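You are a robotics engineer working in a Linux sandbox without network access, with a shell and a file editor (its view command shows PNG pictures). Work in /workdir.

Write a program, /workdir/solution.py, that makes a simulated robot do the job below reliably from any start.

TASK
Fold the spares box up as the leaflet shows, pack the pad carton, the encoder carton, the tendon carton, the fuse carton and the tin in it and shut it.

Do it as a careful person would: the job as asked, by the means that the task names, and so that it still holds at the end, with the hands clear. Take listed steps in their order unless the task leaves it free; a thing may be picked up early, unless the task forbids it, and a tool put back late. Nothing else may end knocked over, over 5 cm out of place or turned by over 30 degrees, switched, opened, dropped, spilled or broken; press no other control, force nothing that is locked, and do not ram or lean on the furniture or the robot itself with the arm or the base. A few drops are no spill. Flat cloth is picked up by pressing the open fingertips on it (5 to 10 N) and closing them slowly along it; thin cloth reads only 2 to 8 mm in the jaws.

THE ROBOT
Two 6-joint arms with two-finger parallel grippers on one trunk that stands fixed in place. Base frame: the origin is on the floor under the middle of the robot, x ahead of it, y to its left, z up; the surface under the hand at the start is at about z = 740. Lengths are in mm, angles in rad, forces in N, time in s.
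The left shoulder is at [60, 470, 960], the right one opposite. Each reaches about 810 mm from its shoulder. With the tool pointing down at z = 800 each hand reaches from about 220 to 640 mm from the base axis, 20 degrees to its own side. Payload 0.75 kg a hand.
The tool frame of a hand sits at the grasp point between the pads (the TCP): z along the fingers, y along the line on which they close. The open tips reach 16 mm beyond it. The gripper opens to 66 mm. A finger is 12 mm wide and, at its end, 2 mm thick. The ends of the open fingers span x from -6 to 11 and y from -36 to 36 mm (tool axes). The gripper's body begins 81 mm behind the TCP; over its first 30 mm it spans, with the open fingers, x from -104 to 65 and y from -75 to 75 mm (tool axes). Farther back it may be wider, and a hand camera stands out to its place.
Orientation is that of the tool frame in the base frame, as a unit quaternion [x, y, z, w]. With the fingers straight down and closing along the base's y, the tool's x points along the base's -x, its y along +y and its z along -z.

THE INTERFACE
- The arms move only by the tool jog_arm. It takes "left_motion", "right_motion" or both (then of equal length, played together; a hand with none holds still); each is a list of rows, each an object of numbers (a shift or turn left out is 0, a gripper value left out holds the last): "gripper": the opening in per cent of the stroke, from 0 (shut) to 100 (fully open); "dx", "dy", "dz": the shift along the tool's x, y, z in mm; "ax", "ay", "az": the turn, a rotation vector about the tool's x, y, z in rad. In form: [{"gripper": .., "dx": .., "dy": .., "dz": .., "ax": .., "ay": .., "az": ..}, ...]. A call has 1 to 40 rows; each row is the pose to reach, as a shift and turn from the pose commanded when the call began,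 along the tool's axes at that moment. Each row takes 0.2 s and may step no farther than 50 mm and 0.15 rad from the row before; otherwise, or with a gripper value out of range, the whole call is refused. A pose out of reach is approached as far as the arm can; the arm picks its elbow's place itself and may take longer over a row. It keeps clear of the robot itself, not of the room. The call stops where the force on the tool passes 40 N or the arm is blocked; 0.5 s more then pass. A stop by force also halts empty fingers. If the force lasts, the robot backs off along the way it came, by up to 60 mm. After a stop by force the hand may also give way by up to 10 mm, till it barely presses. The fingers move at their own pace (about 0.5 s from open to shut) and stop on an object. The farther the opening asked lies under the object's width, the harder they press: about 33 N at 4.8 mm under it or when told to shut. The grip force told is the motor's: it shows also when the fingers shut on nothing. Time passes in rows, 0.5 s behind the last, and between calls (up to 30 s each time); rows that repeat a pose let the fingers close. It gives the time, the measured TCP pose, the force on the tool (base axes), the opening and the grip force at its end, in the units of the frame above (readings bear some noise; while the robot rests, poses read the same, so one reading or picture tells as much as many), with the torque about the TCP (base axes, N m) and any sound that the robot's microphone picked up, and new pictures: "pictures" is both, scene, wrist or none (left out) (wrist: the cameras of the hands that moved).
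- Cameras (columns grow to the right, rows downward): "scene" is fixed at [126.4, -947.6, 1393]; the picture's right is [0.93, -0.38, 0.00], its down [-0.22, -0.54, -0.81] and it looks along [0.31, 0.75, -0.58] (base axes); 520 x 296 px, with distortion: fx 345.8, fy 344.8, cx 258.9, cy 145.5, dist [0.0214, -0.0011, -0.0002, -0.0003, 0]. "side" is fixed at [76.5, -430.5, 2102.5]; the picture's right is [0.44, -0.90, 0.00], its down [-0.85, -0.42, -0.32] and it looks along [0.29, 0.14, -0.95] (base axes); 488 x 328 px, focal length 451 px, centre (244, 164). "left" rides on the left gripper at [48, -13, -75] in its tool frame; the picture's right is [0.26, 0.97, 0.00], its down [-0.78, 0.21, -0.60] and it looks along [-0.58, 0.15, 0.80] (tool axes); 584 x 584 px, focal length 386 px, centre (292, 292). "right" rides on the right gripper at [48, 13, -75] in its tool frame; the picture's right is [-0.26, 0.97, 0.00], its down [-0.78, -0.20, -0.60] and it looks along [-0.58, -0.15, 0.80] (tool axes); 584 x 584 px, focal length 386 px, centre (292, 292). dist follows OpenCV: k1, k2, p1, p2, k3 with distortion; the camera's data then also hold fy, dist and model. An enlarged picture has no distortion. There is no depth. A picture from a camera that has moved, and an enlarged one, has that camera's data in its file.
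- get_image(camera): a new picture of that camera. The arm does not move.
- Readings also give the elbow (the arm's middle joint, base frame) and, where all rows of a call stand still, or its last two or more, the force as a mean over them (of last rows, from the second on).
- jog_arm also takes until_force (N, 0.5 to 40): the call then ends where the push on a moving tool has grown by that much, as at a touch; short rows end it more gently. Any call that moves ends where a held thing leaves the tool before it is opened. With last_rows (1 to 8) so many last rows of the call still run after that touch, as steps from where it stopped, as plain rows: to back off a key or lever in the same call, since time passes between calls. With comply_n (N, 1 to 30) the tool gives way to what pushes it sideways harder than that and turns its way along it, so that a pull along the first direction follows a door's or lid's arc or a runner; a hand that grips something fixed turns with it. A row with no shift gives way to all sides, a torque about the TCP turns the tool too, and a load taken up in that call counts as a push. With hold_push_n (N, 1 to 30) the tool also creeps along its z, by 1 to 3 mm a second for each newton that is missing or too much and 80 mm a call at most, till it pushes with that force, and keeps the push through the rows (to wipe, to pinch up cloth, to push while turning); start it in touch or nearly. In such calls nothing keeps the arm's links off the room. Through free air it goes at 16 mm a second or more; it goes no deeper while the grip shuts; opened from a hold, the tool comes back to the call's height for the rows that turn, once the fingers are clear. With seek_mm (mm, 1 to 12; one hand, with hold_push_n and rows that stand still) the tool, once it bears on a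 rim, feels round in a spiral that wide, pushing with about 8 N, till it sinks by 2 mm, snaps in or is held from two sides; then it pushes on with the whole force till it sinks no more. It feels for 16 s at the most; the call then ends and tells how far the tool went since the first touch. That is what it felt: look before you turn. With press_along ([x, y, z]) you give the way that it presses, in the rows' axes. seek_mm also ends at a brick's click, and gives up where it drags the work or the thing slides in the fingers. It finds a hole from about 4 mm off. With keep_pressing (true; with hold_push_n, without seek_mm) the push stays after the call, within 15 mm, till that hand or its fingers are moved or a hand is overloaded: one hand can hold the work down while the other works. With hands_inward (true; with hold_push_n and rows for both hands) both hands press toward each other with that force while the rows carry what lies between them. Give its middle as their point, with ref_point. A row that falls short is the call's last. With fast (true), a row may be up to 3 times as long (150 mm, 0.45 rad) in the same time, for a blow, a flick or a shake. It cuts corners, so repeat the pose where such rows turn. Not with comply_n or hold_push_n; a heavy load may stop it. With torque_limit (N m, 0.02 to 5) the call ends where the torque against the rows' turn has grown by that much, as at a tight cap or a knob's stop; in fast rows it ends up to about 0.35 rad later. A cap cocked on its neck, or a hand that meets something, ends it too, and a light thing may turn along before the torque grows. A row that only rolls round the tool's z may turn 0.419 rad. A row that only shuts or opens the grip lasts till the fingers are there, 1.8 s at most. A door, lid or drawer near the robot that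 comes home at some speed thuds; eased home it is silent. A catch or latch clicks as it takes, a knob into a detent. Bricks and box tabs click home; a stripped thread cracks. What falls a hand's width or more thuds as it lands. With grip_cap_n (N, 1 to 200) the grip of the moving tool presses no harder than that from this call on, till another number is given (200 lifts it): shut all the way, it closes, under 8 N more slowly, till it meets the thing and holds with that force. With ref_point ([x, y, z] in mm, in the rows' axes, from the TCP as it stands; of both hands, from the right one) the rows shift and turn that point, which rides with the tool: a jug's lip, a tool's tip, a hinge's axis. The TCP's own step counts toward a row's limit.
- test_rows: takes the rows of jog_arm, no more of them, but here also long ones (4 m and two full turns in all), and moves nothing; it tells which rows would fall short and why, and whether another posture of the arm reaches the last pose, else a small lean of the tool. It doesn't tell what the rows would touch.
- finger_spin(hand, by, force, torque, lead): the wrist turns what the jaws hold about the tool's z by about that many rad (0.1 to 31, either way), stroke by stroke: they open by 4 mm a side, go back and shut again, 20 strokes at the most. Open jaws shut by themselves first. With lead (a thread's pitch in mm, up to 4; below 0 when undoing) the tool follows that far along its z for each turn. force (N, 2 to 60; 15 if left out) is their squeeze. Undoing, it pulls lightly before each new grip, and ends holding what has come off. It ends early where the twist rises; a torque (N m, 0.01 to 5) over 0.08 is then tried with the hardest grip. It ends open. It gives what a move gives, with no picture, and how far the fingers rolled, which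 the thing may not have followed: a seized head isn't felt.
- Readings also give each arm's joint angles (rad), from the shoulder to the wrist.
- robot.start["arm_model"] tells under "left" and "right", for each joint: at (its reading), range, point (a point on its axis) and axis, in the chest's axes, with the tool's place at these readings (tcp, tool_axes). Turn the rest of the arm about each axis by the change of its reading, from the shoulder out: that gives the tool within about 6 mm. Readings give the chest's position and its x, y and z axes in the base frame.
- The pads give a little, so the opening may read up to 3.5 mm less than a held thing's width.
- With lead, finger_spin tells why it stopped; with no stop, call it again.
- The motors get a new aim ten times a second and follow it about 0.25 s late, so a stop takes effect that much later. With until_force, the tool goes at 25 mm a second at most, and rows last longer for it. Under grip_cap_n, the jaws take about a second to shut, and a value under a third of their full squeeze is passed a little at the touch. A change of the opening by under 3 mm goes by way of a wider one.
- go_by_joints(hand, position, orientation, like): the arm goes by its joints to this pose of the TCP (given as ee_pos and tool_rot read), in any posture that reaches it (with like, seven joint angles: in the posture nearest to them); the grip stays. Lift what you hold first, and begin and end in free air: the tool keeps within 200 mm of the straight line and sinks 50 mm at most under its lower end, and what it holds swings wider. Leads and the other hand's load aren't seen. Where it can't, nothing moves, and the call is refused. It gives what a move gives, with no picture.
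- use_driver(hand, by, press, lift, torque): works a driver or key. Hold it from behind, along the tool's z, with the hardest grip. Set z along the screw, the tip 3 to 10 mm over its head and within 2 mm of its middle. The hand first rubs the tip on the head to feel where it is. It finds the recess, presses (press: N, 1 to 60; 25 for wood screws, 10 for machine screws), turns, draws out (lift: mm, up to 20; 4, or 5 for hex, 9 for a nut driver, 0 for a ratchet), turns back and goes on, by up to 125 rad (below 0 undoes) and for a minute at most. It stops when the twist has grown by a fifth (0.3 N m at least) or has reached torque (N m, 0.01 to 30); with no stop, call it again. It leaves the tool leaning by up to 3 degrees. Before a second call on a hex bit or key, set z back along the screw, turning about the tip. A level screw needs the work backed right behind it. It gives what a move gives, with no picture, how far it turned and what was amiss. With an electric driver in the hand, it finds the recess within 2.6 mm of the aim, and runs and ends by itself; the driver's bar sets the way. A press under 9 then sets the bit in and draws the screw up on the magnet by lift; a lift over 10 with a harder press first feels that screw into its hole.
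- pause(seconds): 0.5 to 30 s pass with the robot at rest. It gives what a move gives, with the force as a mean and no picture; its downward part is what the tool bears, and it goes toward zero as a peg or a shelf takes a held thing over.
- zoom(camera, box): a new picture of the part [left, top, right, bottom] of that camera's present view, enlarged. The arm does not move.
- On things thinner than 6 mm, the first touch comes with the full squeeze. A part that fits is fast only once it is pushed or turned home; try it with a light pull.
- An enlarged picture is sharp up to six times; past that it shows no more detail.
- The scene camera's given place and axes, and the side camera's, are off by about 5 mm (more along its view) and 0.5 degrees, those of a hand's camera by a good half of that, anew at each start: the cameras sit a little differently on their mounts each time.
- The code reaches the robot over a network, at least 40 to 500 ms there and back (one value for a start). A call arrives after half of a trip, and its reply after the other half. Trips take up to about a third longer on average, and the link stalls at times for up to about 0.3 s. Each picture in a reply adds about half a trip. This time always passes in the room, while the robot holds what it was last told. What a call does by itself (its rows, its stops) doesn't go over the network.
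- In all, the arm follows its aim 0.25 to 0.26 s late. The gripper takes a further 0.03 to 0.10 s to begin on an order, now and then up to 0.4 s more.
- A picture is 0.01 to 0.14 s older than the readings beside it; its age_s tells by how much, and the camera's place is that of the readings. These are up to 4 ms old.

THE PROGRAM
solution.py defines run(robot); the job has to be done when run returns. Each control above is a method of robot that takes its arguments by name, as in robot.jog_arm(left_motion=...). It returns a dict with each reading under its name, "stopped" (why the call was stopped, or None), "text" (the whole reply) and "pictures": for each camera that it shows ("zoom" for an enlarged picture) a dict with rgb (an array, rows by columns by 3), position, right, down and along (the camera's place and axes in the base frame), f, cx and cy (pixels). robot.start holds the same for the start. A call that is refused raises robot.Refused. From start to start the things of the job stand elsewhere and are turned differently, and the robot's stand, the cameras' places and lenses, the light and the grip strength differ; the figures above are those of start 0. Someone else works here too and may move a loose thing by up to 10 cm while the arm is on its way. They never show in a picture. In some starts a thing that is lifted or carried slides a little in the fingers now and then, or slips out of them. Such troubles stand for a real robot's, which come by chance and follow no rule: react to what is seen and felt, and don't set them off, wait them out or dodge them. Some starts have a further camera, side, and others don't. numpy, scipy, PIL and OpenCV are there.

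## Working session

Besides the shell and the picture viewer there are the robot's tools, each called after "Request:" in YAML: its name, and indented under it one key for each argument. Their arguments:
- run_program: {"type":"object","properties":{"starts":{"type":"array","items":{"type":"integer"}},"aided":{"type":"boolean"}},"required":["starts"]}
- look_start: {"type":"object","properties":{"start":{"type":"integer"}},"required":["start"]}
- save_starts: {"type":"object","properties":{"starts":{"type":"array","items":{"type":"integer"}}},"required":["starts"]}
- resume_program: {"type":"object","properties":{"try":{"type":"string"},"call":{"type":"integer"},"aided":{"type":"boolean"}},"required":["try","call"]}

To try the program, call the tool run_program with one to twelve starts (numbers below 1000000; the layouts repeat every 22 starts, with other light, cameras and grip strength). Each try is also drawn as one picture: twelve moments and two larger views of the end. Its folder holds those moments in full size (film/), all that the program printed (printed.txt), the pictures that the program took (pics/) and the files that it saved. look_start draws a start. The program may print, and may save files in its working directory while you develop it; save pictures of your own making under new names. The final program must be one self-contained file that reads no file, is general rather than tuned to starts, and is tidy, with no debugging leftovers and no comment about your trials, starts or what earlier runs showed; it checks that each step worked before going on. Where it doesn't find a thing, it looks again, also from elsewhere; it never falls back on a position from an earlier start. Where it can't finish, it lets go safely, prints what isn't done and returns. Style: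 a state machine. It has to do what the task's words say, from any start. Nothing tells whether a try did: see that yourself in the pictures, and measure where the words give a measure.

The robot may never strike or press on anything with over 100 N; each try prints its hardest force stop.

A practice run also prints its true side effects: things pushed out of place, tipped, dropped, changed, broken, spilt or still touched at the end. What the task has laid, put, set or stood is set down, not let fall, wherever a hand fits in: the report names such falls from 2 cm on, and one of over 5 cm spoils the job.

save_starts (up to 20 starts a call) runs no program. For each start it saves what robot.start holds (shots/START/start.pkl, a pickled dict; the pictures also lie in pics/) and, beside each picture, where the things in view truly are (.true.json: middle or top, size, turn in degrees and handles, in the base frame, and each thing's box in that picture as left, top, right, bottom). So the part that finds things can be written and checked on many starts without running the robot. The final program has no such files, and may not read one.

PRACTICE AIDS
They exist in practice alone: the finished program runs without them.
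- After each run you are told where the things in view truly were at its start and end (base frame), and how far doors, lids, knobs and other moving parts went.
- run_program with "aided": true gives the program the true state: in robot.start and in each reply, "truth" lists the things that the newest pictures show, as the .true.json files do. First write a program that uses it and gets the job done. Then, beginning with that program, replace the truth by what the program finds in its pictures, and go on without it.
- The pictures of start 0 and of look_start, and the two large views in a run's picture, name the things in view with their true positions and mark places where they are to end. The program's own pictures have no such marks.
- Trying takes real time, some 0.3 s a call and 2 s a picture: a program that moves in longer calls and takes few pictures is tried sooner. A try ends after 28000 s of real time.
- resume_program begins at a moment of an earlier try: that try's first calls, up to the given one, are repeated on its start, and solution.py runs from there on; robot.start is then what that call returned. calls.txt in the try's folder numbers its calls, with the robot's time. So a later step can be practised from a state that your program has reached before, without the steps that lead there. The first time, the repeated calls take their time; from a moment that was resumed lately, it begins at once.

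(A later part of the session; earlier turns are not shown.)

```bash
cd /workdir; cat src/a_geom.py src/b_arm.py src/c_box.py
```

```text
"""Folds the spares box as its leaflet shows, packs the four cartons and the tin, and shuts it.

Lengths are in mm. A pose is a 4 x 4 matrix; a hand's pose is that of the point midway between
its fingertips. The box frame lies on the table under the middle of the box's floor, with y
toward the front wall and z up.
"""
import collections
import contextlib
import copy
import itertools
import re

import cv2
import numpy as np
from scipy.ndimage import distance_transform_edt, map_coordinates
from scipy.spatial.transform import Rotation

X, Y, Z = np.eye(3)
TABLE = 740.0


# ---------------------------------------------------------------- geometry

def vec(*values):
    return np.array(values, float)


def unit(v):
    return v / np.linalg.norm(v, axis=-1, keepdims=True)


def sind(degrees):
    return np.sin(np.radians(degrees))


def cosd(degrees):
    return np.cos(np.radians(degrees))


def wrap(angle):
    return (angle + np.pi) % (2 * np.pi) - np.pi


def rot(rotvec):
    return cv2.Rodrigues(np.asarray(rotvec, float))[0]


def rotvec(matrix):
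    return Rotation.from_matrix(matrix).as_rotvec()


def pose(position=(0, 0, 0), axes=np.eye(3)):
    out = np.eye(4)
    out[:3, :3], out[:3, 3] = axes, position
    return out


def on_table(place, height=0.0):
    """The pose of a thing that lies at (x, y, yaw)."""
    return pose((place[0], place[1], TABLE + height), rot(Z * place[2]))


def turn(axis, angle, point=(0, 0, 0)):
    """The rigid motion that turns by `angle` (rad) about `axis` through `point`."""
    axes = rot(axis * angle)
    return pose(point - axes @ point, axes)


def hand_pose(position, along, across):
    """A pose with the fingers pointing `along` and closing, as nearly as may be, `across`."""
    z = unit(along)
    y = unit(across - z * (across @ z))
    return pose(position, np.column_stack([np.cross(y, z), y, z]))


def carry(frame, points):
    return np.asarray(points, float) @ frame[:3, :3].T + frame[:3, 3]


def shifted(frame, shift):
    return pose(shift) @ frame


def blend(a, b, share):
    spin = rotvec(a[:3, :3].T @ b[:3, :3])
    return pose(a[:3, 3] + share * (b[:3, 3] - a[:3, 3]), a[:3, :3] @ rot(share * spin))


def apart(a, b):
    """The distance (mm) and the angle (rad) between two poses."""
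    return np.linalg.norm(a[:3, 3] - b[:3, 3]), np.linalg.norm(rotvec(a[:3, :3].T @ b[:3, :3]))


class Trouble(Exception):
    """A step did not go as it should."""


# ---------------------------------------------------------------- the arms

TIP = pose((3.6, 0, 16))                                   # the fingertips' middle, seen from the TCP
STROKE = 66.0                                              # the fingers' widest opening
JOINTS = [0, 1, 3, 4, 5, 6]                                # the readings that are real joints
PLAY = vec(3.0, 15.0, 9.5, 3.0, 4.5, 2.5) * 1e-3           # half of each joint's dead band, rad
SAG = vec(0, 2.3, 1.7, 0, 0, 0) * 1e-3                     # rad per N m of the arm's weight
STIFFNESS = vec(75, 220, 170, 60, 100, 10)                 # N m per rad
JOINT_STEP = vec(0.10, 0.08, 0.11, 0.13, 0.13, 0.25)       # rad per row in free travel
FORWARD = np.column_stack([-Z, Y, X])                      # the tool's axes with a straight wrist
BODY = np.array([[(-30, -75, -135), (30, 75, -97)], [(-108, -25, -140), (0, 25, -97)],
                 [(20, -35, -130), (70, 35, -80)], [(-40, -40, -260), (40, 40, -135)]], float)


def hand_blocks(opening, load=None):
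    """Opposite corners of blocks that bound a hand, in its own frame: the body's first, then the rest."""
    blocks = list(BODY)
    for near, far in ((0, 8), (8, 20), (20, 34), (34, 52), (52, 97)):
        half, thickness = min(6 + 0.18 * (near + far), 33), min(2 + 0.225 * (near + far), 30)
        blocks += [[(-half, y, -far), (half, y + thickness, -near)] for y in (opening / 2, -opening / 2 - thickness)]
    return np.array(blocks + ([] if load is None else [[load.min(axis=0), load.max(axis=0)]]))


def block_points(blocks, count):
    """A lattice of points in each block, `count` along each edge."""
    shares = np.array(list(itertools.product(np.linspace(0, 1, count), repeat=3)))
    return (blocks[:, :1] + shares * np.diff(blocks, axis=1)).reshape(-1, 3)


def gap(hand, blocks, obstacles):
    """The distance between a hand's blocks and the nearest of the obstacles' points, up to 60."""
    local = (obstacles - hand[:3, 3]) @ hand[:3, :3]
    local = local[np.all((local > blocks[:, 0].min(axis=0) - 60) & (local < blocks[:, 1].max(axis=0) + 60), axis=1)]
    outside = np.maximum(blocks[:, 0] - local[:, None], local[:, None] - blocks[:, 1])
    return (np.linalg.norm(np.maximum(outside, 0), axis=2) + np.minimum(outside.max(axis=2), 0)).min(initial=60)


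def clearance(hand, blocks, obstacles):
    """The same, with the table and the robot's trunk as further obstacles."""
    corners = carry(hand, block_points(blocks, 2))
    return min(gap(hand, blocks, obstacles), corners[:, 2].min() - TABLE, off_trunk(corners) + 12)


def off_trunk(points):
    """How far the points are from the space that the robot keeps free round its trunk."""
    return (points[:, ::2] - (178, 855)).max(axis=1).min()


HULL = block_points(hand_blocks(STROKE), 3)


class Arm:
    """One arm's kinematics, and what it was last told.

    Joint vectors are true angles: the motors' readings plus `zero`, which is found from pictures.
    """

    def __init__(self, start, name):
        model = start["arm_model"][name]
        points = np.array(model["point"]) + start["chest position"]
        self.name = name
        self.sign = model["axis"][0][2]
        self.limits = np.array(model["range"])[JOINTS]
        self.shoulder = points[1]
        upper = points[3] - points[1]
        self.upper = np.linalg.norm(upper)
        self.fore = np.linalg.norm(points[5] - points[3])
        self.hand = np.linalg.norm(np.add(model["tcp"], start["chest position"]) - points[5])
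        heading = rot(Z * self.sign * model["at"][0]) @ X
        self.crank = np.arctan2(upper @ heading, upper[2]) - model["at"][1]
        self.zero = np.zeros(6)
        self.bias = np.zeros(6)         # lag that sag and dead band leave unexplained
        self.drive = np.zeros(6)        # the side of its dead band on which each joint is driven
        self.effort = np.zeros(6)       # how far each joint is commanded beyond its goal, to push
        self.told = None                # the TCP pose that the robot takes as commanded
        self.opening = STROKE
        self.busy = False               # whether it holds the box while the other hand works
        self.load = None                # points of the thing that it carries, in the hand's frame
        self.read(start)
        self.goal = self.joints

    def read(self, reply):
        self.tcp = pose(reply[self.name + "_ee_pos"],
                        Rotation.from_quat(reply[self.name + "_tool_rot"]).as_matrix())
        self.motors = np.array(reply[self.name + "_joint angles"])[JOINTS]
        self.width = reply[self.name + "_grip_width"]
        self.force = np.linalg.norm(reply[self.name + "_contact_force"])
        for _ in range(2):              # the pose is read more finely than the angles
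            tip, axes, points = self.chain(self.motors)
            wanted = self.tcp @ TIP
            jacobian = np.vstack([np.cross(axes, tip[:3, 3] - points).T / 0.1, axes.T / 0.001])
            miss = np.r_[(wanted - tip)[:3, 3] / 0.1, rotvec(wanted[:3, :3] @ tip[:3, :3].T) / 0.001]
            self.motors += np.linalg.solve(jacobian.T @ jacobian + np.eye(6) / 0.001 ** 2, jacobian.T @ miss)

    @property
    def joints(self):
        return self.motors + self.zero

    @property
    def pose(self):
        return self.fk(self.joints)

    @property
    def aimed(self):
        return self.fk(self.goal)

    def chain(self, q):
        """The hand's pose, and each joint's axis and a point on it."""
        base = rot(Z * self.sign * q[0])
        elbow = self.shoulder + base @ rot(Y * (q[1] + self.crank)) @ Z * self.upper
        fore = base @ rot(Y * (q[1] + q[2] - np.pi / 2))
        wrist = elbow + fore[:, 0] * self.fore
        bent = fore @ rot(X * self.sign * q[3]) @ rot(Y * q[4])
        tip = pose(wrist + bent[:, 0] * self.hand, bent @ rot(X * self.sign * q[5]) @ FORWARD) @ TIP
        axes = np.array([Z * self.sign, base[:, 1], base[:, 1], fore[:, 0] * self.sign,
                         bent[:, 1], bent[:, 0] * self.sign])
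        return tip, axes, np.array([self.shoulder, self.shoulder, elbow, wrist, wrist, wrist])

    def fk(self, q):
        return self.chain(q)[0]

    def ik(self, tip, margin=0.03):
        """The joints for a hand pose, elbow up and wrist bent down; None where it is out of reach."""
        reach = carry(tip, -TIP[:3, 3] - Z * self.hand) - self.shoulder
        span = np.linalg.norm(reach)
        if not 150 < span < self.upper + self.fore - 4:
            return None
        heading = np.arctan2(reach[1], reach[0])
        lift = np.arccos((self.upper ** 2 + span ** 2 - self.fore ** 2) / (2 * self.upper * span))
        bend = np.arccos((span ** 2 - self.upper ** 2 - self.fore ** 2) / (2 * self.upper * self.fore))
        q1 = np.arccos(reach[2] / span) - lift - self.crank
        q2 = bend + self.crank
        m = (rot(Z * heading) @ rot(Y * (q1 + q2 - np.pi / 2))).T @ tip[:3, :3] @ FORWARD.T
        q = vec(self.sign * heading, q1, q2, self.sign * np.arctan2(m[1, 0], -m[2, 0]),
                np.arccos(np.clip(m[0, 0], -1, 1)), self.sign * np.arctan2(m[0, 1], m[0, 2]))
        motors = q - self.zero
        margin = margin * vec(1, 0.25, 1, 1, 1, 1)
        inside = (motors > self.limits[:, 0] + margin).all() and (motors < self.limits[:, 1] - margin).all()
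        return q if inside and q[4] > 0.2 else None

    def solve(self, tip):
        q = self.ik(tip, margin=0.0)
        if q is None:
            raise Trouble(f"the {self.name} hand can't reach {np.round(tip[:3, 3])}")
        return q

    def sag(self, q):
        """How far the arm's weight turns each joint from its command."""
        tip, axes, points = self.chain(q)
        shoulder, elbow, wrist = points[1:4]
        outer = 0.73 * (0.3 * elbow + 0.7 * wrist) + 0.72 * (0.55 * wrist + 0.45 * tip[:3, 3])
        inner = 0.8 * (0.28 * shoulder + 0.72 * elbow)
        lever = np.cross(axes[1], Z) * 9.81e-3
        return SAG * vec(0, (inner + outer - 2.25 * shoulder) @ lever, (outer - 1.45 * elbow) @ lever, 0, 0, 0)

    def command(self, q):
        """The TCP pose to command so that the joints come to rest at q."""
        drive = np.clip(self.drive + self.effort / PLAY * 6, -1, 1)
        return self.fk(q - self.zero - self.sag(q) - self.bias + PLAY * drive + self.effort) @ pose(-TIP[:3, 3])

    def pushing(self, q, force, point=None):
        """The effort with which the hand, at the joints q, exerts the force at the point or its tips."""
        tip, axes, pivots = self.chain(q)
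        return np.cross(axes, (tip[:3, 3] if point is None else point) - pivots) @ force * 1e-3 / STIFFNESS

    def resisting(self, shift):
        """The force that would make the hand give way by this shift."""
        tip, axes, pivots = self.chain(self.goal)
        levers = np.cross(axes, tip[:3, 3] - pivots)
        return np.linalg.solve(levers.T @ (levers * 1e-3 / STIFFNESS[:, None]), shift)

    def strain(self, poses):
        """How awkward it is to pass through these poses; infinite if it can't be done."""
        joints = []
        for tip in poses:
            joints.append(self.ik(tip, margin=0.1))
            if (joints[-1] is None or joints[-1][4] < 0.28 or np.abs(joints[-1] - joints[-2:][0]).max() > 2
                    or off_trunk(carry(tip, HULL)) < 6):
                return np.inf
        q = np.array(joints)
        span = np.abs(self.upper + self.fore * np.exp(1j * (q[:, 2] - self.crank)))
        return np.max((np.maximum(span - 520, 0) / 35) ** 2 + (np.maximum(330 - span, 0) / 25) ** 2
                      + (np.maximum(0.5 - q[:, 4], 0) / 0.2) ** 2 + (q[:, 5] / 2.4) ** 6)

    def line(self, poses, speed, spin):
        """Joint vectors, one a row, that lead from the last goal straight through the poses."""
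        out, here, q = [], self.aimed, self.goal
        for there in poses:
            length, angle = apart(here, there)
            count = max(1, int(np.ceil(max(length / speed, angle / spin) * 5 - 1e-6)))
            for i in range(1, count + 1):
                following = self.solve(blend(here, there, i / count))
                if np.abs(following - q).max() > 1.0:
                    raise Trouble(f"the {self.name} wrist would have to flip")
                out += self.sweep(q, following)
                q = following
            here = there
        return out

    @staticmethod
    def sweep(start, end):
        """Joint vectors, one a row, that lead evenly from start to end."""
        count = max(1, int(np.ceil(np.abs((end - start) / JOINT_STEP).max())))
        return list(start + np.outer(np.arange(1, count + 1) / count, end - start))


class Hands:
    """Moves the arms, making up for their joints' sag and dead band."""

    def __init__(self, robot):
        self.robot = robot
        self.left, self.right = Arm(robot.start, "left"), Arm(robot.start, "right")
        self.clicks = 0

    def other(self, arm):
        return self.left if arm is self.right else self.right

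    def call(self, control, **arguments):
        try:
            reply = getattr(self.robot, control)(**arguments)
        except self.robot.Refused as refusal:
            raise Trouble(f"{control} was refused: {refusal}") from None
        for arm in (self.left, self.right):
            if arm.name + "_ee_pos" in reply:
                arm.read(reply)
        self.clicks += sum(line.count("click") for line in reply["text"].splitlines() if line.startswith("heard"))
        return reply

    def anchor(self, arm):
        """Makes the commanded pose known, by commanding the pose that the arm is in."""
        arm.goal, arm.drive, arm.effort = arm.joints, np.zeros(6), np.zeros(6)
        arm.told = arm.command(arm.goal)
        try:
            if self.call("go_by_joints", hand=arm.name, position=arm.told[:3, 3].tolist(),
                         orientation=Rotation.from_matrix(arm.told[:3, :3]).as_quat().tolist())["stopped"]:
                arm.told = arm.tcp
        except Trouble:
            arm.told = arm.tcp

    def play(self, arm, track, free=True, **options):
        """Plays (joints, opening, effort), one a row; `free` tells that the hand touches nothing."""
        if arm.told is None:
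            self.anchor(arm)
        pending, last = [], arm.joints if free else arm.goal
        for q, opening, arm.effort in track:
            arm.drive = np.clip(arm.drive + (q - last) / 0.002, -1, 1)
            pending.append((arm.command(q), opening))
            last = q
        arm.goal, arm.opening, _ = track[-1]
        while pending:
            rows, here = [], arm.told
            for there, opening in pending:
                parts = int(np.divide(apart(here, there), (48, 0.145)).max()) + 1
                rows += [(blend(here, there, k / parts), opening) for k in range(1, parts + 1)]
                here = there
            origin, arm.told, pending = np.linalg.inv(arm.told), rows[:40][-1][0], rows[40:]
            motion = [self.row(origin @ there, opening) for there, opening in rows[:40]]
            reply = self.call("jog_arm", **{arm.name + "_motion": motion}, **options)
            fault = reply["stopped"] or "out of reach" * ("out of reach" in reply["text"])
            if "held thing" in fault and arm.load is None:          # card slides between the fingers as it folds
                row = re.search(r"row (\d+)", fault)
                pending = rows[(int(row[1]) if row else len(motion)) - 1:]
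                self.reanchor(self.other(arm))
                if self.other(arm).busy:
                    self.grip(self.other(arm), self.other(arm).opening)
                self.reanchor(arm)
            elif fault:
                for each in (self.left, self.right):                # a stop resets the commands of both
                    each.told, each.goal = None, each.joints
                raise Trouble(fault)

    def reanchor(self, arm):
        """Anchors an arm after a stop, keeping its plan."""
        planned = arm.goal, arm.drive, arm.effort
        self.anchor(arm)
        arm.goal, arm.drive, arm.effort = planned

    @staticmethod
    def row(step, opening):
        values = [*step[:3, 3], *rotvec(step[:3, :3]), np.clip(100 * opening / STROKE, 0, 100)]
        return dict(zip(("dx", "dy", "dz", "ax", "ay", "az", "gripper"), map(float, values)))

    def move(self, arm, poses, opening=None, speed=120.0, spin=0.6, free=True, **options):
        """Leads a hand straight through the poses, at `speed` mm and `spin` rad a second at most."""
        opening = arm.opening if opening is None else opening
        self.play(arm, [(q, opening, np.zeros(6)) for q in arm.line(poses, speed, spin)], free, **options)

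    def follow(self, arm, steps, **options):
        """Leads a hand, in touch with its work, through (pose, opening[, force[, point]]), one a row."""
        track = []
        for there, opening, *push in steps:
            q = arm.solve(there)
            track.append((q, opening, arm.pushing(q, *push) if push else np.zeros(6)))
        self.play(arm, track, False, **options)

    def steer(self, arm, steps, most, force, gain=0.6):
        """Leads a hand through (pose, opening), pushing with what it takes, up to `most` N; gives that force."""
        for i in range(0, len(steps), 2):
            self.follow(arm, [(there, opening, force) for there, opening in steps[i:i + 2]])
            miss = (arm.aimed - arm.pose)[:3, 3]
            if np.linalg.norm(miss) > 16:
                raise Trouble(f"something holds the {arm.name} hand off its path")
            force = force + gain * arm.resisting(miss)
            force = force * most / max(np.linalg.norm(force), most)
        return force

    def settle(self, arm, within=1.5):
        """In free air, corrects the hand until it is that near its goal."""
        for _ in range(3):
            miss = arm.joints - arm.goal
            if apart(arm.pose, arm.aimed)[0] < within and np.abs(miss).max() < 0.012:
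                break
            arm.bias += 0.5 * np.clip(miss, -0.012, 0.012) * (np.abs(arm.drive) > 0.9)
            self.play(arm, [(arm.goal, arm.opening, arm.effort)])

    def grip(self, arm, opening, **options):
        self.play(arm, [(arm.goal, opening, arm.effort)] * 2, False, **options)

    def lift(self, arm, height, **options):
        self.move(arm, [shifted(arm.aimed, Z * height)], **options)
# ---------------------------------------------------------------- the box's shape

CARD = 2.5                      # thickness


def both_halves(half):
    return half + [(-x, y) for x, y in half[::-1]]


def make_panels():
    """name: (parent, a point of the crease, the way out from it, outline), as the blank lies flat."""
    panels = {
        "floor": (None, (0, 0), Y, both_halves([(81.4, 86.6), (81.4, -86.7)])),
        "front": ("floor", (0, 86.6), Y, both_halves([(83, 137.6), (83, 86.6)])),
        "rim": ("front", (0, 137.6), Y, both_halves([(78.8, 144.4), (78.8, 137.6)])),
        "inner": ("rim", (0, 144.4), Y, both_halves([(27, 193.5), (28.5, 196.6), (61.5, 196.6), (63, 193.5),
                                                     (76, 193.5), (78.8, 144.4)])),
        "back": ("floor", (0, -86.7), -Y, both_halves([(81.5, -86.7), (81.5, -137.5)])),
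        "lid": ("back", (0, -137.5), -Y, both_halves([(77.5, -137.5), (77.5, -301.3)])),
        "flap": ("lid", (0, -301.3), -Y, both_halves([(72.3, -301.3), (60.5, -344.3)])),
    }
    side = [(81.4, 84.1), (132.5, 84.1), (132.5, -84.1), (81.4, -84.1)]
    ear = [(84.8, 142.4), (120.8, 142.4), (130.8, 122.7), (130.8, 83.2), (84.8, 83.2)]
    wing = [(77.5, -144.3), (86, -146.3), (94, -151.5), (103, -161), (111.5, -174.5), (120.2, -191.7),
            (120.2, -278), (77.5, -294.3)]
    for s in (1, -1):
        panels["side", s] = ("floor", (81.4 * s, 0), X * s, [(x * s, y) for x, y in side])
        for e in (1, -1):
            panels["ear", s, e] = (("side", s), (0, 83.2 * e), Y * e, [(x * s, y * e) for x, y in ear])
        panels["wing", s] = ("lid", (76.4 * s, 0), X * s, [(x * s, y) for x, y in wing])
    return {name: (parent, vec(*point, CARD / 2), way, np.array([(x, y, CARD / 2) for x, y in outline]))
            for name, (parent, point, way, outline) in panels.items()}


PANELS = make_panels()
CREASES = list(PANELS)[1:]
SIDES = [("side", -1), ("side", 1)]
WINGS = [("wing", -1), ("wing", 1)]
EARS = [("ear", 1, -1), ("ear", -1, -1), ("ear", 1, 1), ("ear", -1, 1)]
TRAY = {"front": 89.5, "rim": 78, "inner": 102, ("side", -1): 88.8, ("side", 1): 88.8,
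        ("ear", -1, 1): 89.6, ("ear", 1, 1): 89.6}      # the creases' angles when the tabs are home


def edge_samples(step=4.0):
    """Points along all the panels' outlines, the outward direction at each, and its panel's number."""
    points, outward, panels = [], [], []
    for number, (_, _, _, outline) in enumerate(PANELS.values()):
        for a, b in zip(outline, np.roll(outline, -1, axis=0)):
            length = np.linalg.norm(b - a)
            normal = np.cross(b - a, Z) / length
            for s in np.linspace(2.5, length - 2.5, max(2, int(length / step))) if length >= 8 else ():
                points.append(a + (b - a) * s / length)
                outward.append(normal * np.sign(normal @ (a - outline.mean(axis=0))))
                panels.append(number)
    return np.array(points), np.array(outward), np.array(panels)


def surface_samples(step=18):
    """Points spread over all the panels, and each one's panel's number."""
    points, panels = list(EDGES[0][::2]), list(EDGES[2][::2])
    for number, (_, _, _, outline) in enumerate(PANELS.values()):
        low, high = outline.min(axis=0) + step, outline.max(axis=0) - step / 2
        for x, y in itertools.product(np.arange(low[0], high[0], step), np.arange(low[1], high[1], step)):
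            points.append((x, y, CARD / 2))
            panels.append(number)
    return np.array(points), np.array(panels)


def lineage(name):
    """The creases between a panel and the floor."""
    return [] if name == "floor" else [name] + lineage(PANELS[name][0])


EDGES = edge_samples()
SURFACE = surface_samples()
CARRIES = np.array([[crease in lineage(name) for name in PANELS] for crease in CREASES])
HINGES = {name: np.cross(PANELS[name][2], Z) for name in CREASES}


def folded(angles, floor=np.eye(4)):
    """Where each panel is carried when the creases are at these angles (degrees; flat if left out)."""
    frames = {"floor": floor}
    for name in CREASES:
        parent, point = PANELS[name][:2]
        frames[name] = frames[parent] @ turn(HINGES[name], np.radians(angles.get(name, 0.0)), point)
    return frames


def breadth(name):
    """How far a panel reaches from its crease, tabs aside."""
    _, point, way, outline = PANELS[name]
    return ((outline - point) @ way).max() - 3.1 * (name == "inner")


def crease_frame(name, station=0.0):
    """A frame on the table under a crease of the flat blank, with y pointing out from it."""
    _, point, way, _ = PANELS[name]
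    return pose(point * (1, 1, 0) + np.abs(HINGES[name]) * station, np.column_stack([HINGES[name], way, Z]))
```

```bash
cd /workdir; cat src/d_vision.py src/e_table.py
```

```text
# ---------------------------------------------------------------- pictures

class View:
    """A picture with its camera.

    Colours are logarithms, taken against the table's own: `red` is log(red / green), `yellow` is
    log(green / blue). Card is a little redder than the table; so is the table in the card's shade.
    """

    def __init__(self, picture, arm=None):
        self.picture, self.arm = picture, arm
        self.camera = arm.name if arm else "scene"
        axes = Rotation.from_matrix(np.column_stack([picture[k] for k in ("right", "down", "along")]))
        self.given = self.frame = pose(picture["position"], axes.as_matrix())
        if arm:
            self.motors = arm.motors.copy()
            self.mount = np.linalg.inv(arm.fk(arm.motors)) @ self.given
        log = np.log(cv2.GaussianBlur(picture["rgb"].astype(np.float32), (0, 0), 0.8) + 4)
        self.tones = np.dstack([log[..., 0] - log[..., 1], log[..., 1] - log[..., 2], log.max(axis=2)])

    def tones_at(self, grid, wanted=True):
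        """The colours at the wanted points of a grid, as far as they are in view and well lit."""
        tones = self.plan(self.tones, grid)
        return tones[wanted & (tones[..., 2] > np.log(70))]

    def balance(self, samples):
        """Takes the table's colour from samples that are, for a good part, of the table."""
        samples = samples[samples[:, 1] > np.percentile(samples[:, 1], 70) - 0.15]
        tone = np.median(samples[np.abs(samples[:, 0] - np.percentile(samples[:, 0], 20)) < 0.03], axis=0)
        self.red, self.yellow, self.light = np.moveaxis(self.tones - tone, 2, 0)
        red, yellow, light = self.red, self.yellow, self.light
        self.ground = (red > -0.036) & (red < 0.25) & (np.abs(yellow - 0.135) < 0.225)
        self.card = self.ground * np.clip((red - np.maximum(0.047, 0.01 - 0.1 * light)) / 0.025, 0, 1)
        self.bare = (np.abs(red) < 0.036) & (yellow > -0.09) & (yellow < 0.2) & (light > -0.65)
        self.white = (red > -0.16) & (red < 0.01) & (yellow > -0.35) & (yellow < -0.12) & (light > -0.5)

    @property
    def eye(self):
        return self.frame[:3, 3]

    def project(self, points):
        p = self.picture
        local = (points - self.eye) @ self.frame[:3, :3]
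        xy = local[..., :2] / np.maximum(local[..., 2:], 1.0)
        if "dist" in p:
            square = np.minimum((xy ** 2).sum(axis=-1, keepdims=True), 2.0)
            xy = xy * (1 + p["dist"][0] * square + p["dist"][1] * square ** 2)
        return xy * (p["f"], p.get("fy", p["f"])) + (p["cx"], p["cy"])

    def gradient(self, points, normals):
        """How far each point's image moves along its normal as the point moves in space."""
        at = self.project(points)
        return np.column_stack([((self.project(points + 0.1 * axis) - at) * normals).sum(axis=1) / 0.1
                                for axis in np.eye(3)])

    @staticmethod
    def sample(image, pixels, outside=np.nan):
        return map_coordinates(image, [pixels[..., 1] - 0.5, pixels[..., 0] - 0.5], order=1, cval=outside)

    def plan(self, image, grid):
        """The image's values at a grid of points; zero outside the picture."""
        pixels = np.clip(self.project(grid) - 0.5, -9, 9999).astype(np.float32)
        pixels[(grid - self.eye) @ self.frame[:3, 2] < 20] = -9
        return cv2.remap(image.astype(np.float32), pixels, None, cv2.INTER_LINEAR)

    def shadow(self, solids, origin, size, step):
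        """A mask of the grid cells on the table that convex solids hide from this camera."""
        mask = np.zeros(size, np.uint8)
        for points in solids:
            stretch = (self.eye[2] - origin[2]) / np.maximum(self.eye[2] - points[:, 2:], 25)
            cells = (self.eye + (points - self.eye) * stretch - origin)[:, 1::-1] / step
            cv2.fillConvexPoly(mask, cv2.convexHull(np.rint(cells * 8).astype(np.int32)), 1, shift=3)
        return mask

    def paint(self, polygons):
        """A mask of the pixels that the polygons cover."""
        mask = np.zeros(self.tones.shape[:2], np.uint8)
        for polygon in polygons:
            depth = (polygon - self.eye) @ self.frame[:3, 2] - 15
            kept = []
            for a, b, da, db in zip(polygon, np.roll(polygon, -1, axis=0), depth, np.roll(depth, -1)):
                kept += [a] * int(da > 0) + [a + (b - a) * da / (da - db + 1e-9)] * int(da * db < 0)
            if len(kept) > 2:
                cv2.fillPoly(mask, [np.rint((self.project(np.array(kept)) - 0.5) * 8).astype(np.int32)], 1, shift=3)
        return mask

    def steps(self, pixels, normals, reach):
        """Along each normal, the offset (px) at which card gives way to what lies behind; nan if none."""
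        offsets = np.arange(-reach - 4, reach + 4.01, 0.5)
        beside = normals[:, None, None, ::-1] * (-1, 1) * vec(-2, 0, 2)[:, None]
        grid = pixels[:, None, None] + normals[:, None, None] * offsets[:, None, None] + beside
        red = self.sample(self.red, grid).mean(axis=2)
        light = self.sample(self.light, grid, -9.0).min(axis=2)
        inner, outer = red[:, :-16], red[:, 16:]
        drop = red[:, 5:-11] - red[:, 11:-5]
        offsets = offsets[8:-8]
        fits = ((inner - outer > 0.035) & (inner > 0.04) & (inner < 0.22) & (outer > -0.18) & (outer < 0.08)
                & (light[:, :-16] > -1.5) & (light[:, 16:] > np.where(outer > 0.005, -1.5, -0.85)))
        score = np.where(fits, np.minimum(drop, 0.1 + 0.1 * drop), 0) * np.exp(-0.25 * (offsets / reach) ** 2)
        rows, best = np.arange(len(pixels)), np.clip(np.nan_to_num(score).argmax(axis=1), 1, len(offsets) - 2)
        before, peak, after = (drop[rows, best + k] for k in (-1, 0, 1))
        fine = np.clip(0.25 * (before - after) / np.minimum(before - 2 * peak + after, -1e-6), -0.5, 0.5)
        return np.where(score[rows, best] > 0.02, offsets[best] + fine, np.nan)


def level_grid(centre, half, step, height=TABLE):
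    """Points on a level plane, rows along x and columns along y."""
    x, y = (c + step * np.arange(-n, n + 1) for c, n in zip(centre, np.rint(np.multiply(half, (1, 1)) / step)))
    return np.dstack([*np.meshgrid(x, y, indexing="ij"), np.full((len(x), len(y)), height)])


def kernel(size):
    return cv2.getStructuringElement(cv2.MORPH_ELLIPSE, (size, size))


class Matcher:
    """Slides a shape over the table and sums, in each view, the evidence that it covers."""

    def __init__(self, evidence, centre, radius, reach, step, height=TABLE):
        """`evidence` pairs views with images that are 1 on the thing and -1 on what it would hide."""
        self.step, self.count = step, int(np.ceil(reach / step))
        cells = int(np.ceil(radius / step))
        grid = level_grid(centre, (cells + self.count) * step, step, height)
        self.origin, self.size = grid[self.count, self.count], (2 * cells + 1,) * 2
        self.places = level_grid(centre, self.count * step, step)[..., :2]
        self.maps = [(view, view.plan(image, grid)) for view, image in evidence]

    def scores(self, solids, rim=0):
        """For each place, the area (mm²) that speaks for the solids.

        With a rim of some cells, it is how well they stand out from that rim instead: 1 at best.
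        """
        total = np.zeros(self.places.shape[:2])
        for view, evidence in self.maps:
            mask = view.shadow(solids, self.origin, self.size, self.step)
            wider = cv2.dilate(mask, kernel(2 * rim + 1))
            column, row, columns, rows = cv2.boundingRect(wider)
            if rows:
                weights = (mask / mask.sum() - (wider - mask) / (wider - mask).sum()) / 2 if rim else mask * float(self.step) ** 2
                window = evidence[row:row + rows + 2 * self.count, column:column + columns + 2 * self.count]
                template = weights[row:row + rows, column:column + columns].astype(np.float32)
                total += cv2.matchTemplate(window, template, cv2.TM_CCORR)
        return total

    def best(self, scores):
        return scores.max(), self.places[np.unravel_index(scores.argmax(), scores.shape)]


# ---------------------------------------------------------------- tracking the box

SHAKE = vec(0.3, 0.3, 0.3, 0.001, 0.001, 0.001)        # by how much a single picture's camera may be off


class Tracker:
    """A Kalman filter on the box's place and creases, the joints' zeros and the cameras' mounts."""

    PLACE = slice(0, 3)
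    ANGLES = slice(3, 17)
    BOX = slice(0, 17)
    ZERO = {"left": slice(17, 23), "right": slice(23, 29)}
    MOUNT = {"left": slice(29, 35), "right": slice(35, 41), "scene": slice(41, 47)}
    RIG = slice(17, 47)
    SHAKE = slice(47, 53)

    def __init__(self):
        self.x = np.zeros(53)
        self.locked = set()             # creases that can no longer move
        self.cov = np.diag(np.r_[[20, 20, 0.1], [1e-3] * 14, [0.015, 0.005, 0.008, 0.05, 0.05, 0.07] * 2,
                                 [4, 4, 4, 0.005, 0.005, 0.005] * 2, [6, 6, 6, 0.008, 0.008, 0.008], SHAKE] ** 2)

    @property
    def place(self):
        return self.x[self.PLACE].copy()

    @property
    def box(self):
        return on_table(self.place)

    @property
    def angles(self):
        return dict(zip(CREASES, np.degrees(self.x[self.ANGLES])))

    @property
    def spread(self):
        return np.sqrt(np.diag(self.cov))

    def reset(self, index, values, spread):
        """Forgets what is known of some entries, and puts a guess in its place."""
        self.x[index] = values
        self.cov[index, :] = self.cov[:, index] = 0
        index = np.atleast_1d(np.arange(len(self.x))[index])
        self.cov[index, index] = np.square(spread)

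    def expect(self, crease, degrees, spread):
        self.reset(3 + CREASES.index(crease), np.radians(degrees), np.radians(spread))

    def loosen(self, distance, degrees=1.0):
        """Allows for the box having slid about that far, and its raised panels having given that much."""
        self.reset(self.PLACE, self.place, np.maximum(self.spread[self.PLACE], (distance, distance, distance / 220)))
        for (crease, angle), spread in zip(self.angles.items(), np.degrees(self.spread[self.ANGLES])):
            if crease not in self.locked:
                self.expect(crease, angle, max(spread, degrees if angle > 5 and crease != "rim" else degrees / 8))

    def lock(self, angles):
        self.locked |= set(angles)
        for crease, angle in angles.items():
            self.expect(crease, angle, 0.05)

    def fix_rig(self):
        """Takes the joints' zeros and the cameras' mounts as known from now on."""
        self.reset(self.RIG, self.x[self.RIG], self.spread[self.RIG] / 100)

    def aim(self, view):
        """Sets the view's camera where the filter has it."""
        mount = self.x[self.MOUNT[view.camera]] + self.x[self.SHAKE]
        nominal = view.arm.fk(view.motors + self.x[self.ZERO[view.camera]]) @ view.mount if view.arm else view.given
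        view.frame = nominal @ pose(mount[:3], rot(mount[3:]))

    def solids(self):
        return [carry(frame, PANELS[name][3]) for name, frame in folded(self.angles, self.box).items()]

    def search(self, views):
        """Moves the box and its doubtful creases, within their spread, to where they cover card best."""
        guess, spread = self.x.copy(), self.spread
        evidence = [(view, view.card - view.bare) for view in views]
        doubtful = [2] + [i for i in range(3, 17) if spread[i] > np.radians(2.5)]
        reach = 2.5 * spread[:2].max()
        for attempt in range(3):
            step = np.clip(reach / 12, 2.5, 5)
            matcher = Matcher(evidence, self.x[:2], 400, reach, step)
            unlikely = 30 * (((matcher.places - guess[:2]) / spread[:2]) ** 2).sum(axis=2)
            before = self.x.copy()
            for i in doubtful:
                pitch = step / 200 if i == 2 else np.radians(1.5 if CREASES[i - 3] in ("back", "lid") else 3)
                values = np.arange(0, min(2.5 * spread[i], np.pi), pitch)
                values = guess[i] + np.r_[values, -values[1:]]
                if i > 2:
                    values = values[(values > -0.1) & (values < 2.3)]
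                elif attempt:
                    values = self.x[2] + pitch * np.arange(-3, 4)
                trials = []
                for self.x[i] in values:
                    score, place = matcher.best(matcher.scores(self.solids()) - unlikely)
                    trials.append((score - 30 * ((self.x[i] - guess[i]) / spread[i]) ** 2, self.x[i], *place))
                _, self.x[i], *place = max(trials)
            self.x[:2] = place
            if np.abs(self.x - before)[:2].max() < 4 and np.abs(self.x - before)[2:17].max() < 0.05:
                break
            reach = min(reach, 20)

    def jacobian(self, view, points, normals, panels):
        """How each point's image moves along its normal with each entry of the filter."""
        grad = view.gradient(points, normals)
        out = np.zeros((len(points), len(self.x)))

        def about(axis, point):
            return np.cross(points - point, grad) @ axis

        out[:, :2], out[:, 2] = grad[:, :2], about(Z, self.box[:3, 3])
        frames = folded(self.angles, self.box)
        for i, crease in enumerate(CREASES):
            frame = frames[crease]
            out[:, 3 + i] = CARRIES[i][panels] * about(frame[:3, :3] @ HINGES[crease], carry(frame, PANELS[crease][1]))
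        axes = view.frame[:3, :3]
        camera = -np.hstack([grad @ axes, np.cross(points - view.eye, grad) @ axes])
        out[:, self.MOUNT[view.camera]] = out[:, self.SHAKE] = camera
        if view.arm:
            _, axes, pivots = view.arm.chain(view.motors + self.x[self.ZERO[view.camera]])
            out[:, self.ZERO[view.camera]] = -np.column_stack([about(a, p) for a, p in zip(axes, pivots)])
        return out

    def outline(self, view):
        """Points of the box's silhouette: on the flat blank, their panels, their pixels and normals."""
        frames = folded(self.angles, self.box)
        mask = view.paint([carry(frames[name], panel[3] + Z * face * CARD / 2)
                           for name, panel in PANELS.items() for face in (-1, 1)])
        flat, outward, panels = EDGES
        points, pixels = self.placed(flat, panels), view.project(self.placed(flat, panels))

        def image_of(direction):
            return view.project(self.placed(flat + direction, panels)) - pixels

        normals = unit(image_of(np.cross(outward, Z))[:, ::-1] * (-1, 1) + 1e-9)
        normals *= np.sign((image_of(outward) * normals).sum(axis=1))[:, None]
        flat = flat + np.outer(np.sign((image_of(Z) * normals).sum(axis=1)), Z) * CARD / 2
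        pixels = view.project(self.placed(flat, panels))
        free = np.all([view.sample(mask, pixels + normals * gap, 1) == 0 for gap in (2.5, 4, 6)], axis=0)
        free &= (points - view.eye) @ view.frame[:3, 2] > 25
        return flat[free], panels[free], pixels[free], normals[free]

    def placed(self, flat, panels):
        frames = np.array(list(folded(self.angles, self.box).values()))[panels]
        return np.einsum("nij,nj->ni", frames[:, :3, :3], flat) + frames[:, :3, 3]

    def promise(self, view):
        """The information that a picture from this place would add; the fingers hide its lower half."""
        self.aim(view)
        flat, panels, pixels, normals = self.outline(view)
        rows = self.jacobian(view, self.placed(flat, panels), normals, panels)[pixels[:, 1] < view.picture["cy"]]
        return rows.T @ rows / 4

    def fit(self, views, search=True):
        """Fits the filter to the silhouettes in the views; gives the number of edge points that match."""
        self.reset(self.SHAKE, 0, SHAKE)
        prior, information = self.x.copy(), np.linalg.inv(self.cov)
        for view in views:
            self.aim(view)
        if search:
            self.search(views)
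        reaches = []
        for view in views:
            flat, panels, _, normals = self.outline(view)
            jacobian = self.jacobian(view, self.placed(flat, panels), normals, panels)
            spread = np.sqrt(((jacobian @ self.cov) * jacobian).sum(axis=1))
            reaches.append(min(2.5 * np.percentile(np.r_[spread, 1], 80), (12 if view.arm else 5) if search else 50))
        for shrink in (1, 0.7, 0.4, 0) if search else (1, 1, 0.7, 0.5, 0.35, 0.2, 0.1, 0.05, 0):
            matches = []
            for view, reach in zip(views, reaches):
                self.aim(view)
                reach = np.ceil(max(reach * shrink, 3))
                flat, panels, pixels, normals = self.outline(view)
                offsets = view.steps(pixels, normals, reach)
                good = np.isfinite(offsets)
                matches.append((view, reach, flat[good], panels[good], normals[good],
                                (pixels + normals * offsets[:, None])[good]))
            for narrowing in (3, 5, 8):
                total, pull, matched = information.copy(), information @ (self.x - prior), 0
                for view, reach, flat, panels, normals, seen in matches:
                    self.aim(view)
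                    points = self.placed(flat, panels)
                    miss = ((view.project(points) - seen) * normals).sum(axis=1)
                    jacobian = self.jacobian(view, points, normals, panels)
                    weight = 0.4 / (max(0.6, reach / narrowing) ** 2 + miss ** 2)
                    total += jacobian.T @ (jacobian * weight[:, None])
                    pull += jacobian.T @ (weight * miss)
                    matched += (np.abs(miss) < 1.5).sum()
                self.x -= np.linalg.solve(total, pull)
        self.cov = np.linalg.inv(total)
        self.x[self.SHAKE] = 0
        for view in views:
            self.aim(view)
        return matched

    def mismatch(self, view):
        """The area (mm²) in which the view shows table under the model, or card close round it, shade aside."""
        grid, solids = level_grid(self.x[:2], 420, 3), self.solids()
        roofs = [solid * (1, 1, 0) + Z * TABLE for solid in solids if solid[:, 2].max() > TABLE + 20]
        mask, shade = (view.shadow(each, grid[0, 0], grid.shape[:2], 3) for each in (solids, roofs))
        slack = kernel(3 if view.arm else 5)
        near = cv2.dilate(mask, slack) | cv2.dilate(shade, kernel(17))
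        around = (cv2.dilate(mask, kernel(31)) > near) & (grid[..., 0] < 590)
        wrong = around * (view.plan(view.card, grid) > 0.75) | cv2.erode(mask, slack) * (view.plan(view.bare, grid) > 0.5)
        return 9 * int(cv2.morphologyEx(wrong, cv2.MORPH_OPEN, np.ones((2, 2), np.uint8)).sum())
# ---------------------------------------------------------------- the table and the things to pack

class Item:
    """A thing to pack. Its frame lies under its middle, with x along its length."""

    def __init__(self, name, size, slot, colour):
        self.name, self.size, self.slot, self.colour = name, vec(*size), vec(*slot), colour
        self.round = name == "tin"
        self.radius = size[0] / 2 if self.round else np.hypot(*size[:2]) / 2
        self.place = None               # (x, y, yaw), once it is found
        self.base = 0.0                 # the height of what it lies on
        self.refuted = []               # places where it seemed to be but was not
        self.packed = False
        if self.round:
            outline = [(cosd(a) / 2, sind(a) / 2) for a in range(0, 360, 30)]
        else:
            outline = list(itertools.product((-0.5, 0, 0.5), repeat=2))
        self.top = np.array([(x, y, 1.0) for x, y in outline]) * self.size

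    def points(self, place=None):
        """Points of its top and bottom."""
        place = self.place if place is None else place
        return carry(on_table(place, self.base), np.vstack([self.top, self.top * (1, 1, 0)]))

    def find(self, view, centre, reach, step, allowed=None):
        """Looks for it within reach of the centre; gives its place and how well that matches (1 at best)."""
        evidence = self.colour(view) * 1.0 - view.ground
        matcher = Matcher([(view, evidence)], centre, self.radius + 65, reach, step)
        barred = 0 if allowed is None else np.where(allowed(matcher.places), 0, 1e9)
        trials = []
        for yaw in (0,) if self.round else np.arange(0, np.pi, step / 50):
            solid = self.points((*centre, yaw))[:len(self.top) if self.round else None]
            score, place = matcher.best(matcher.scores([solid], rim=int(np.ceil(9 / step))) - barred)
            trials.append((score, *place, yaw))
        return vec(*max(trials)[1:]), max(trials)[0]

    def share(self, view, mask, place):
        """How much of its top, if it lay at the place, would be in the view's mask."""
        top = carry(on_table(place, self.base), self.top * (0.8, 0.8, 1))
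        return np.mean(view.sample(mask * 1.0, view.project(top), 0))


def make_items():
    """Each with its length, width and height, its place (x, y, yaw) in the box, and its colour."""
    return [
        Item("pad carton", (62, 40, 19), (-33, -40, np.pi / 2), lambda v: (v.red > 0.35) & (v.yellow < 0.4)),
        Item("encoder carton", (48, 42, 20), (28, -50, np.pi / 2), lambda v: (v.red < -0.2) & (v.yellow < -0.33)),
        Item("tendon carton", (55, 36, 18), (-33, 33, np.pi / 2),
             lambda v: (v.red < -0.2) & (v.yellow > -0.2) & (v.yellow < 0.35)),
        Item("fuse carton", (50, 28, 18), (28, 43, 0), lambda v: (v.yellow > 0.4) & (v.red > 0.03)),
        Item("tin", (43, 43, 18), (28, 1, 0), lambda v: v.white),
    ]


class Table:
    """A map of the table top, gathered from pictures."""

    STEP = 5
    GRID = level_grid((475, -175), (325, 625), STEP)

    def __init__(self):
        self.seen_bare, self.seen_white, self.covered = np.zeros((3, *self.GRID.shape[:2]), np.uint8)
        self.bare = self.known = self.seen_bare > 0
        self.clutter = np.zeros((0, 3))                         # points on what may stand to the right of the work
        self.front, self.end = 150.0, 450.0                     # x of its near edge, y of its left end
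        self.foot = np.full(self.GRID.shape[1], 600.0)          # x of the leaflet's foot, for each y

    def note(self, view, box):
        for seen, mask in ((self.seen_bare, view.bare), (self.seen_white, view.white)):
            seen |= cv2.morphologyEx((view.plan(mask, self.GRID) > 0.7).astype(np.uint8), cv2.MORPH_OPEN, kernel(3))
        self.covered = self.footprint([box])
        _, parts = cv2.connectedComponents(self.seen_bare | cv2.dilate(self.covered, kernel(7)))
        self.bare = (self.seen_bare > 0) & (parts == np.median(parts[self.covered > 0]))
        x, y = self.GRID[..., 0], self.GRID[..., 1]
        self.front = np.percentile(np.where(self.bare, x, 400).min(axis=0)[np.abs(y[0] + 150) < 300], 10)
        self.end = np.percentile(np.where(self.bare, y, 0).max(axis=1)[np.abs(x[:, 0] - 430) < 170], 80)
        sheet = cv2.morphologyEx(self.seen_white & ~self.bare & (x > 560) & (y < self.end), cv2.MORPH_CLOSE, kernel(3))
        _, parts, sizes, _ = cv2.connectedComponentsWithStats(sheet)
        self.foot = np.where((sheet > 0) & (sizes[parts, cv2.CC_STAT_AREA] > 150), x, 900).min(axis=0)
        self.known = cv2.morphologyEx(self.bare | self.covered, cv2.MORPH_CLOSE, kernel(15)) > 0
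        unknown = (self.holds(self.GRID, 30) & (y < -440) & (x < 700) & ~self.known)[::4, ::4]
        self.clutter = np.vstack([self.GRID[::4, ::4][unknown] + Z * height for height in (30, 80)])

    def cells(self, points):
        """The rows and columns of the map that points lie in."""
        index = np.rint((np.asarray(points)[..., :2] - self.GRID[0, 0, :2]) / self.STEP).astype(int)
        return tuple(np.moveaxis(np.clip(index, 0, np.subtract(self.GRID.shape[:2], 1)), -1, 0))

    def paint(self, solids):
        mask = np.zeros(self.GRID.shape[:2], np.uint8)
        for points in solids:
            cv2.fillConvexPoly(mask, cv2.convexHull(np.column_stack(self.cells(points)[::-1]).astype(np.int32)), 1)
        return mask

    def footprint(self, boxes):
        """The cells that the flat blank covers in any of these poses."""
        return self.paint([carry(box, panel[3]) for box in boxes for panel in PANELS.values()])

    def holds(self, points, margin=0.0):
        """Whether points lie over the table, in front of the leaflet."""
        x, y = points[..., 0], points[..., 1]
        return (x > self.front + margin) & (y < self.end - margin) & (x < self.foot[self.cells(points)[1]] - margin)

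    def leaflet(self):
        """Points on the leaflet, which leans away from the robot."""
        feet = np.column_stack([self.foot, self.GRID[0, :, 1], np.full(len(self.foot), TABLE)])[::4]
        return np.vstack([feet[feet[:, 0] < 790] + (0.4 * z, 0, z) for z in range(0, 270, 22)])

    def room(self, taken):
        """Each cell's distance from the taken cells and from what is not known as table."""
        return distance_transform_edt((self.known > taken) & self.holds(self.GRID) & (self.GRID[..., 1] > -480)) * self.STEP
```

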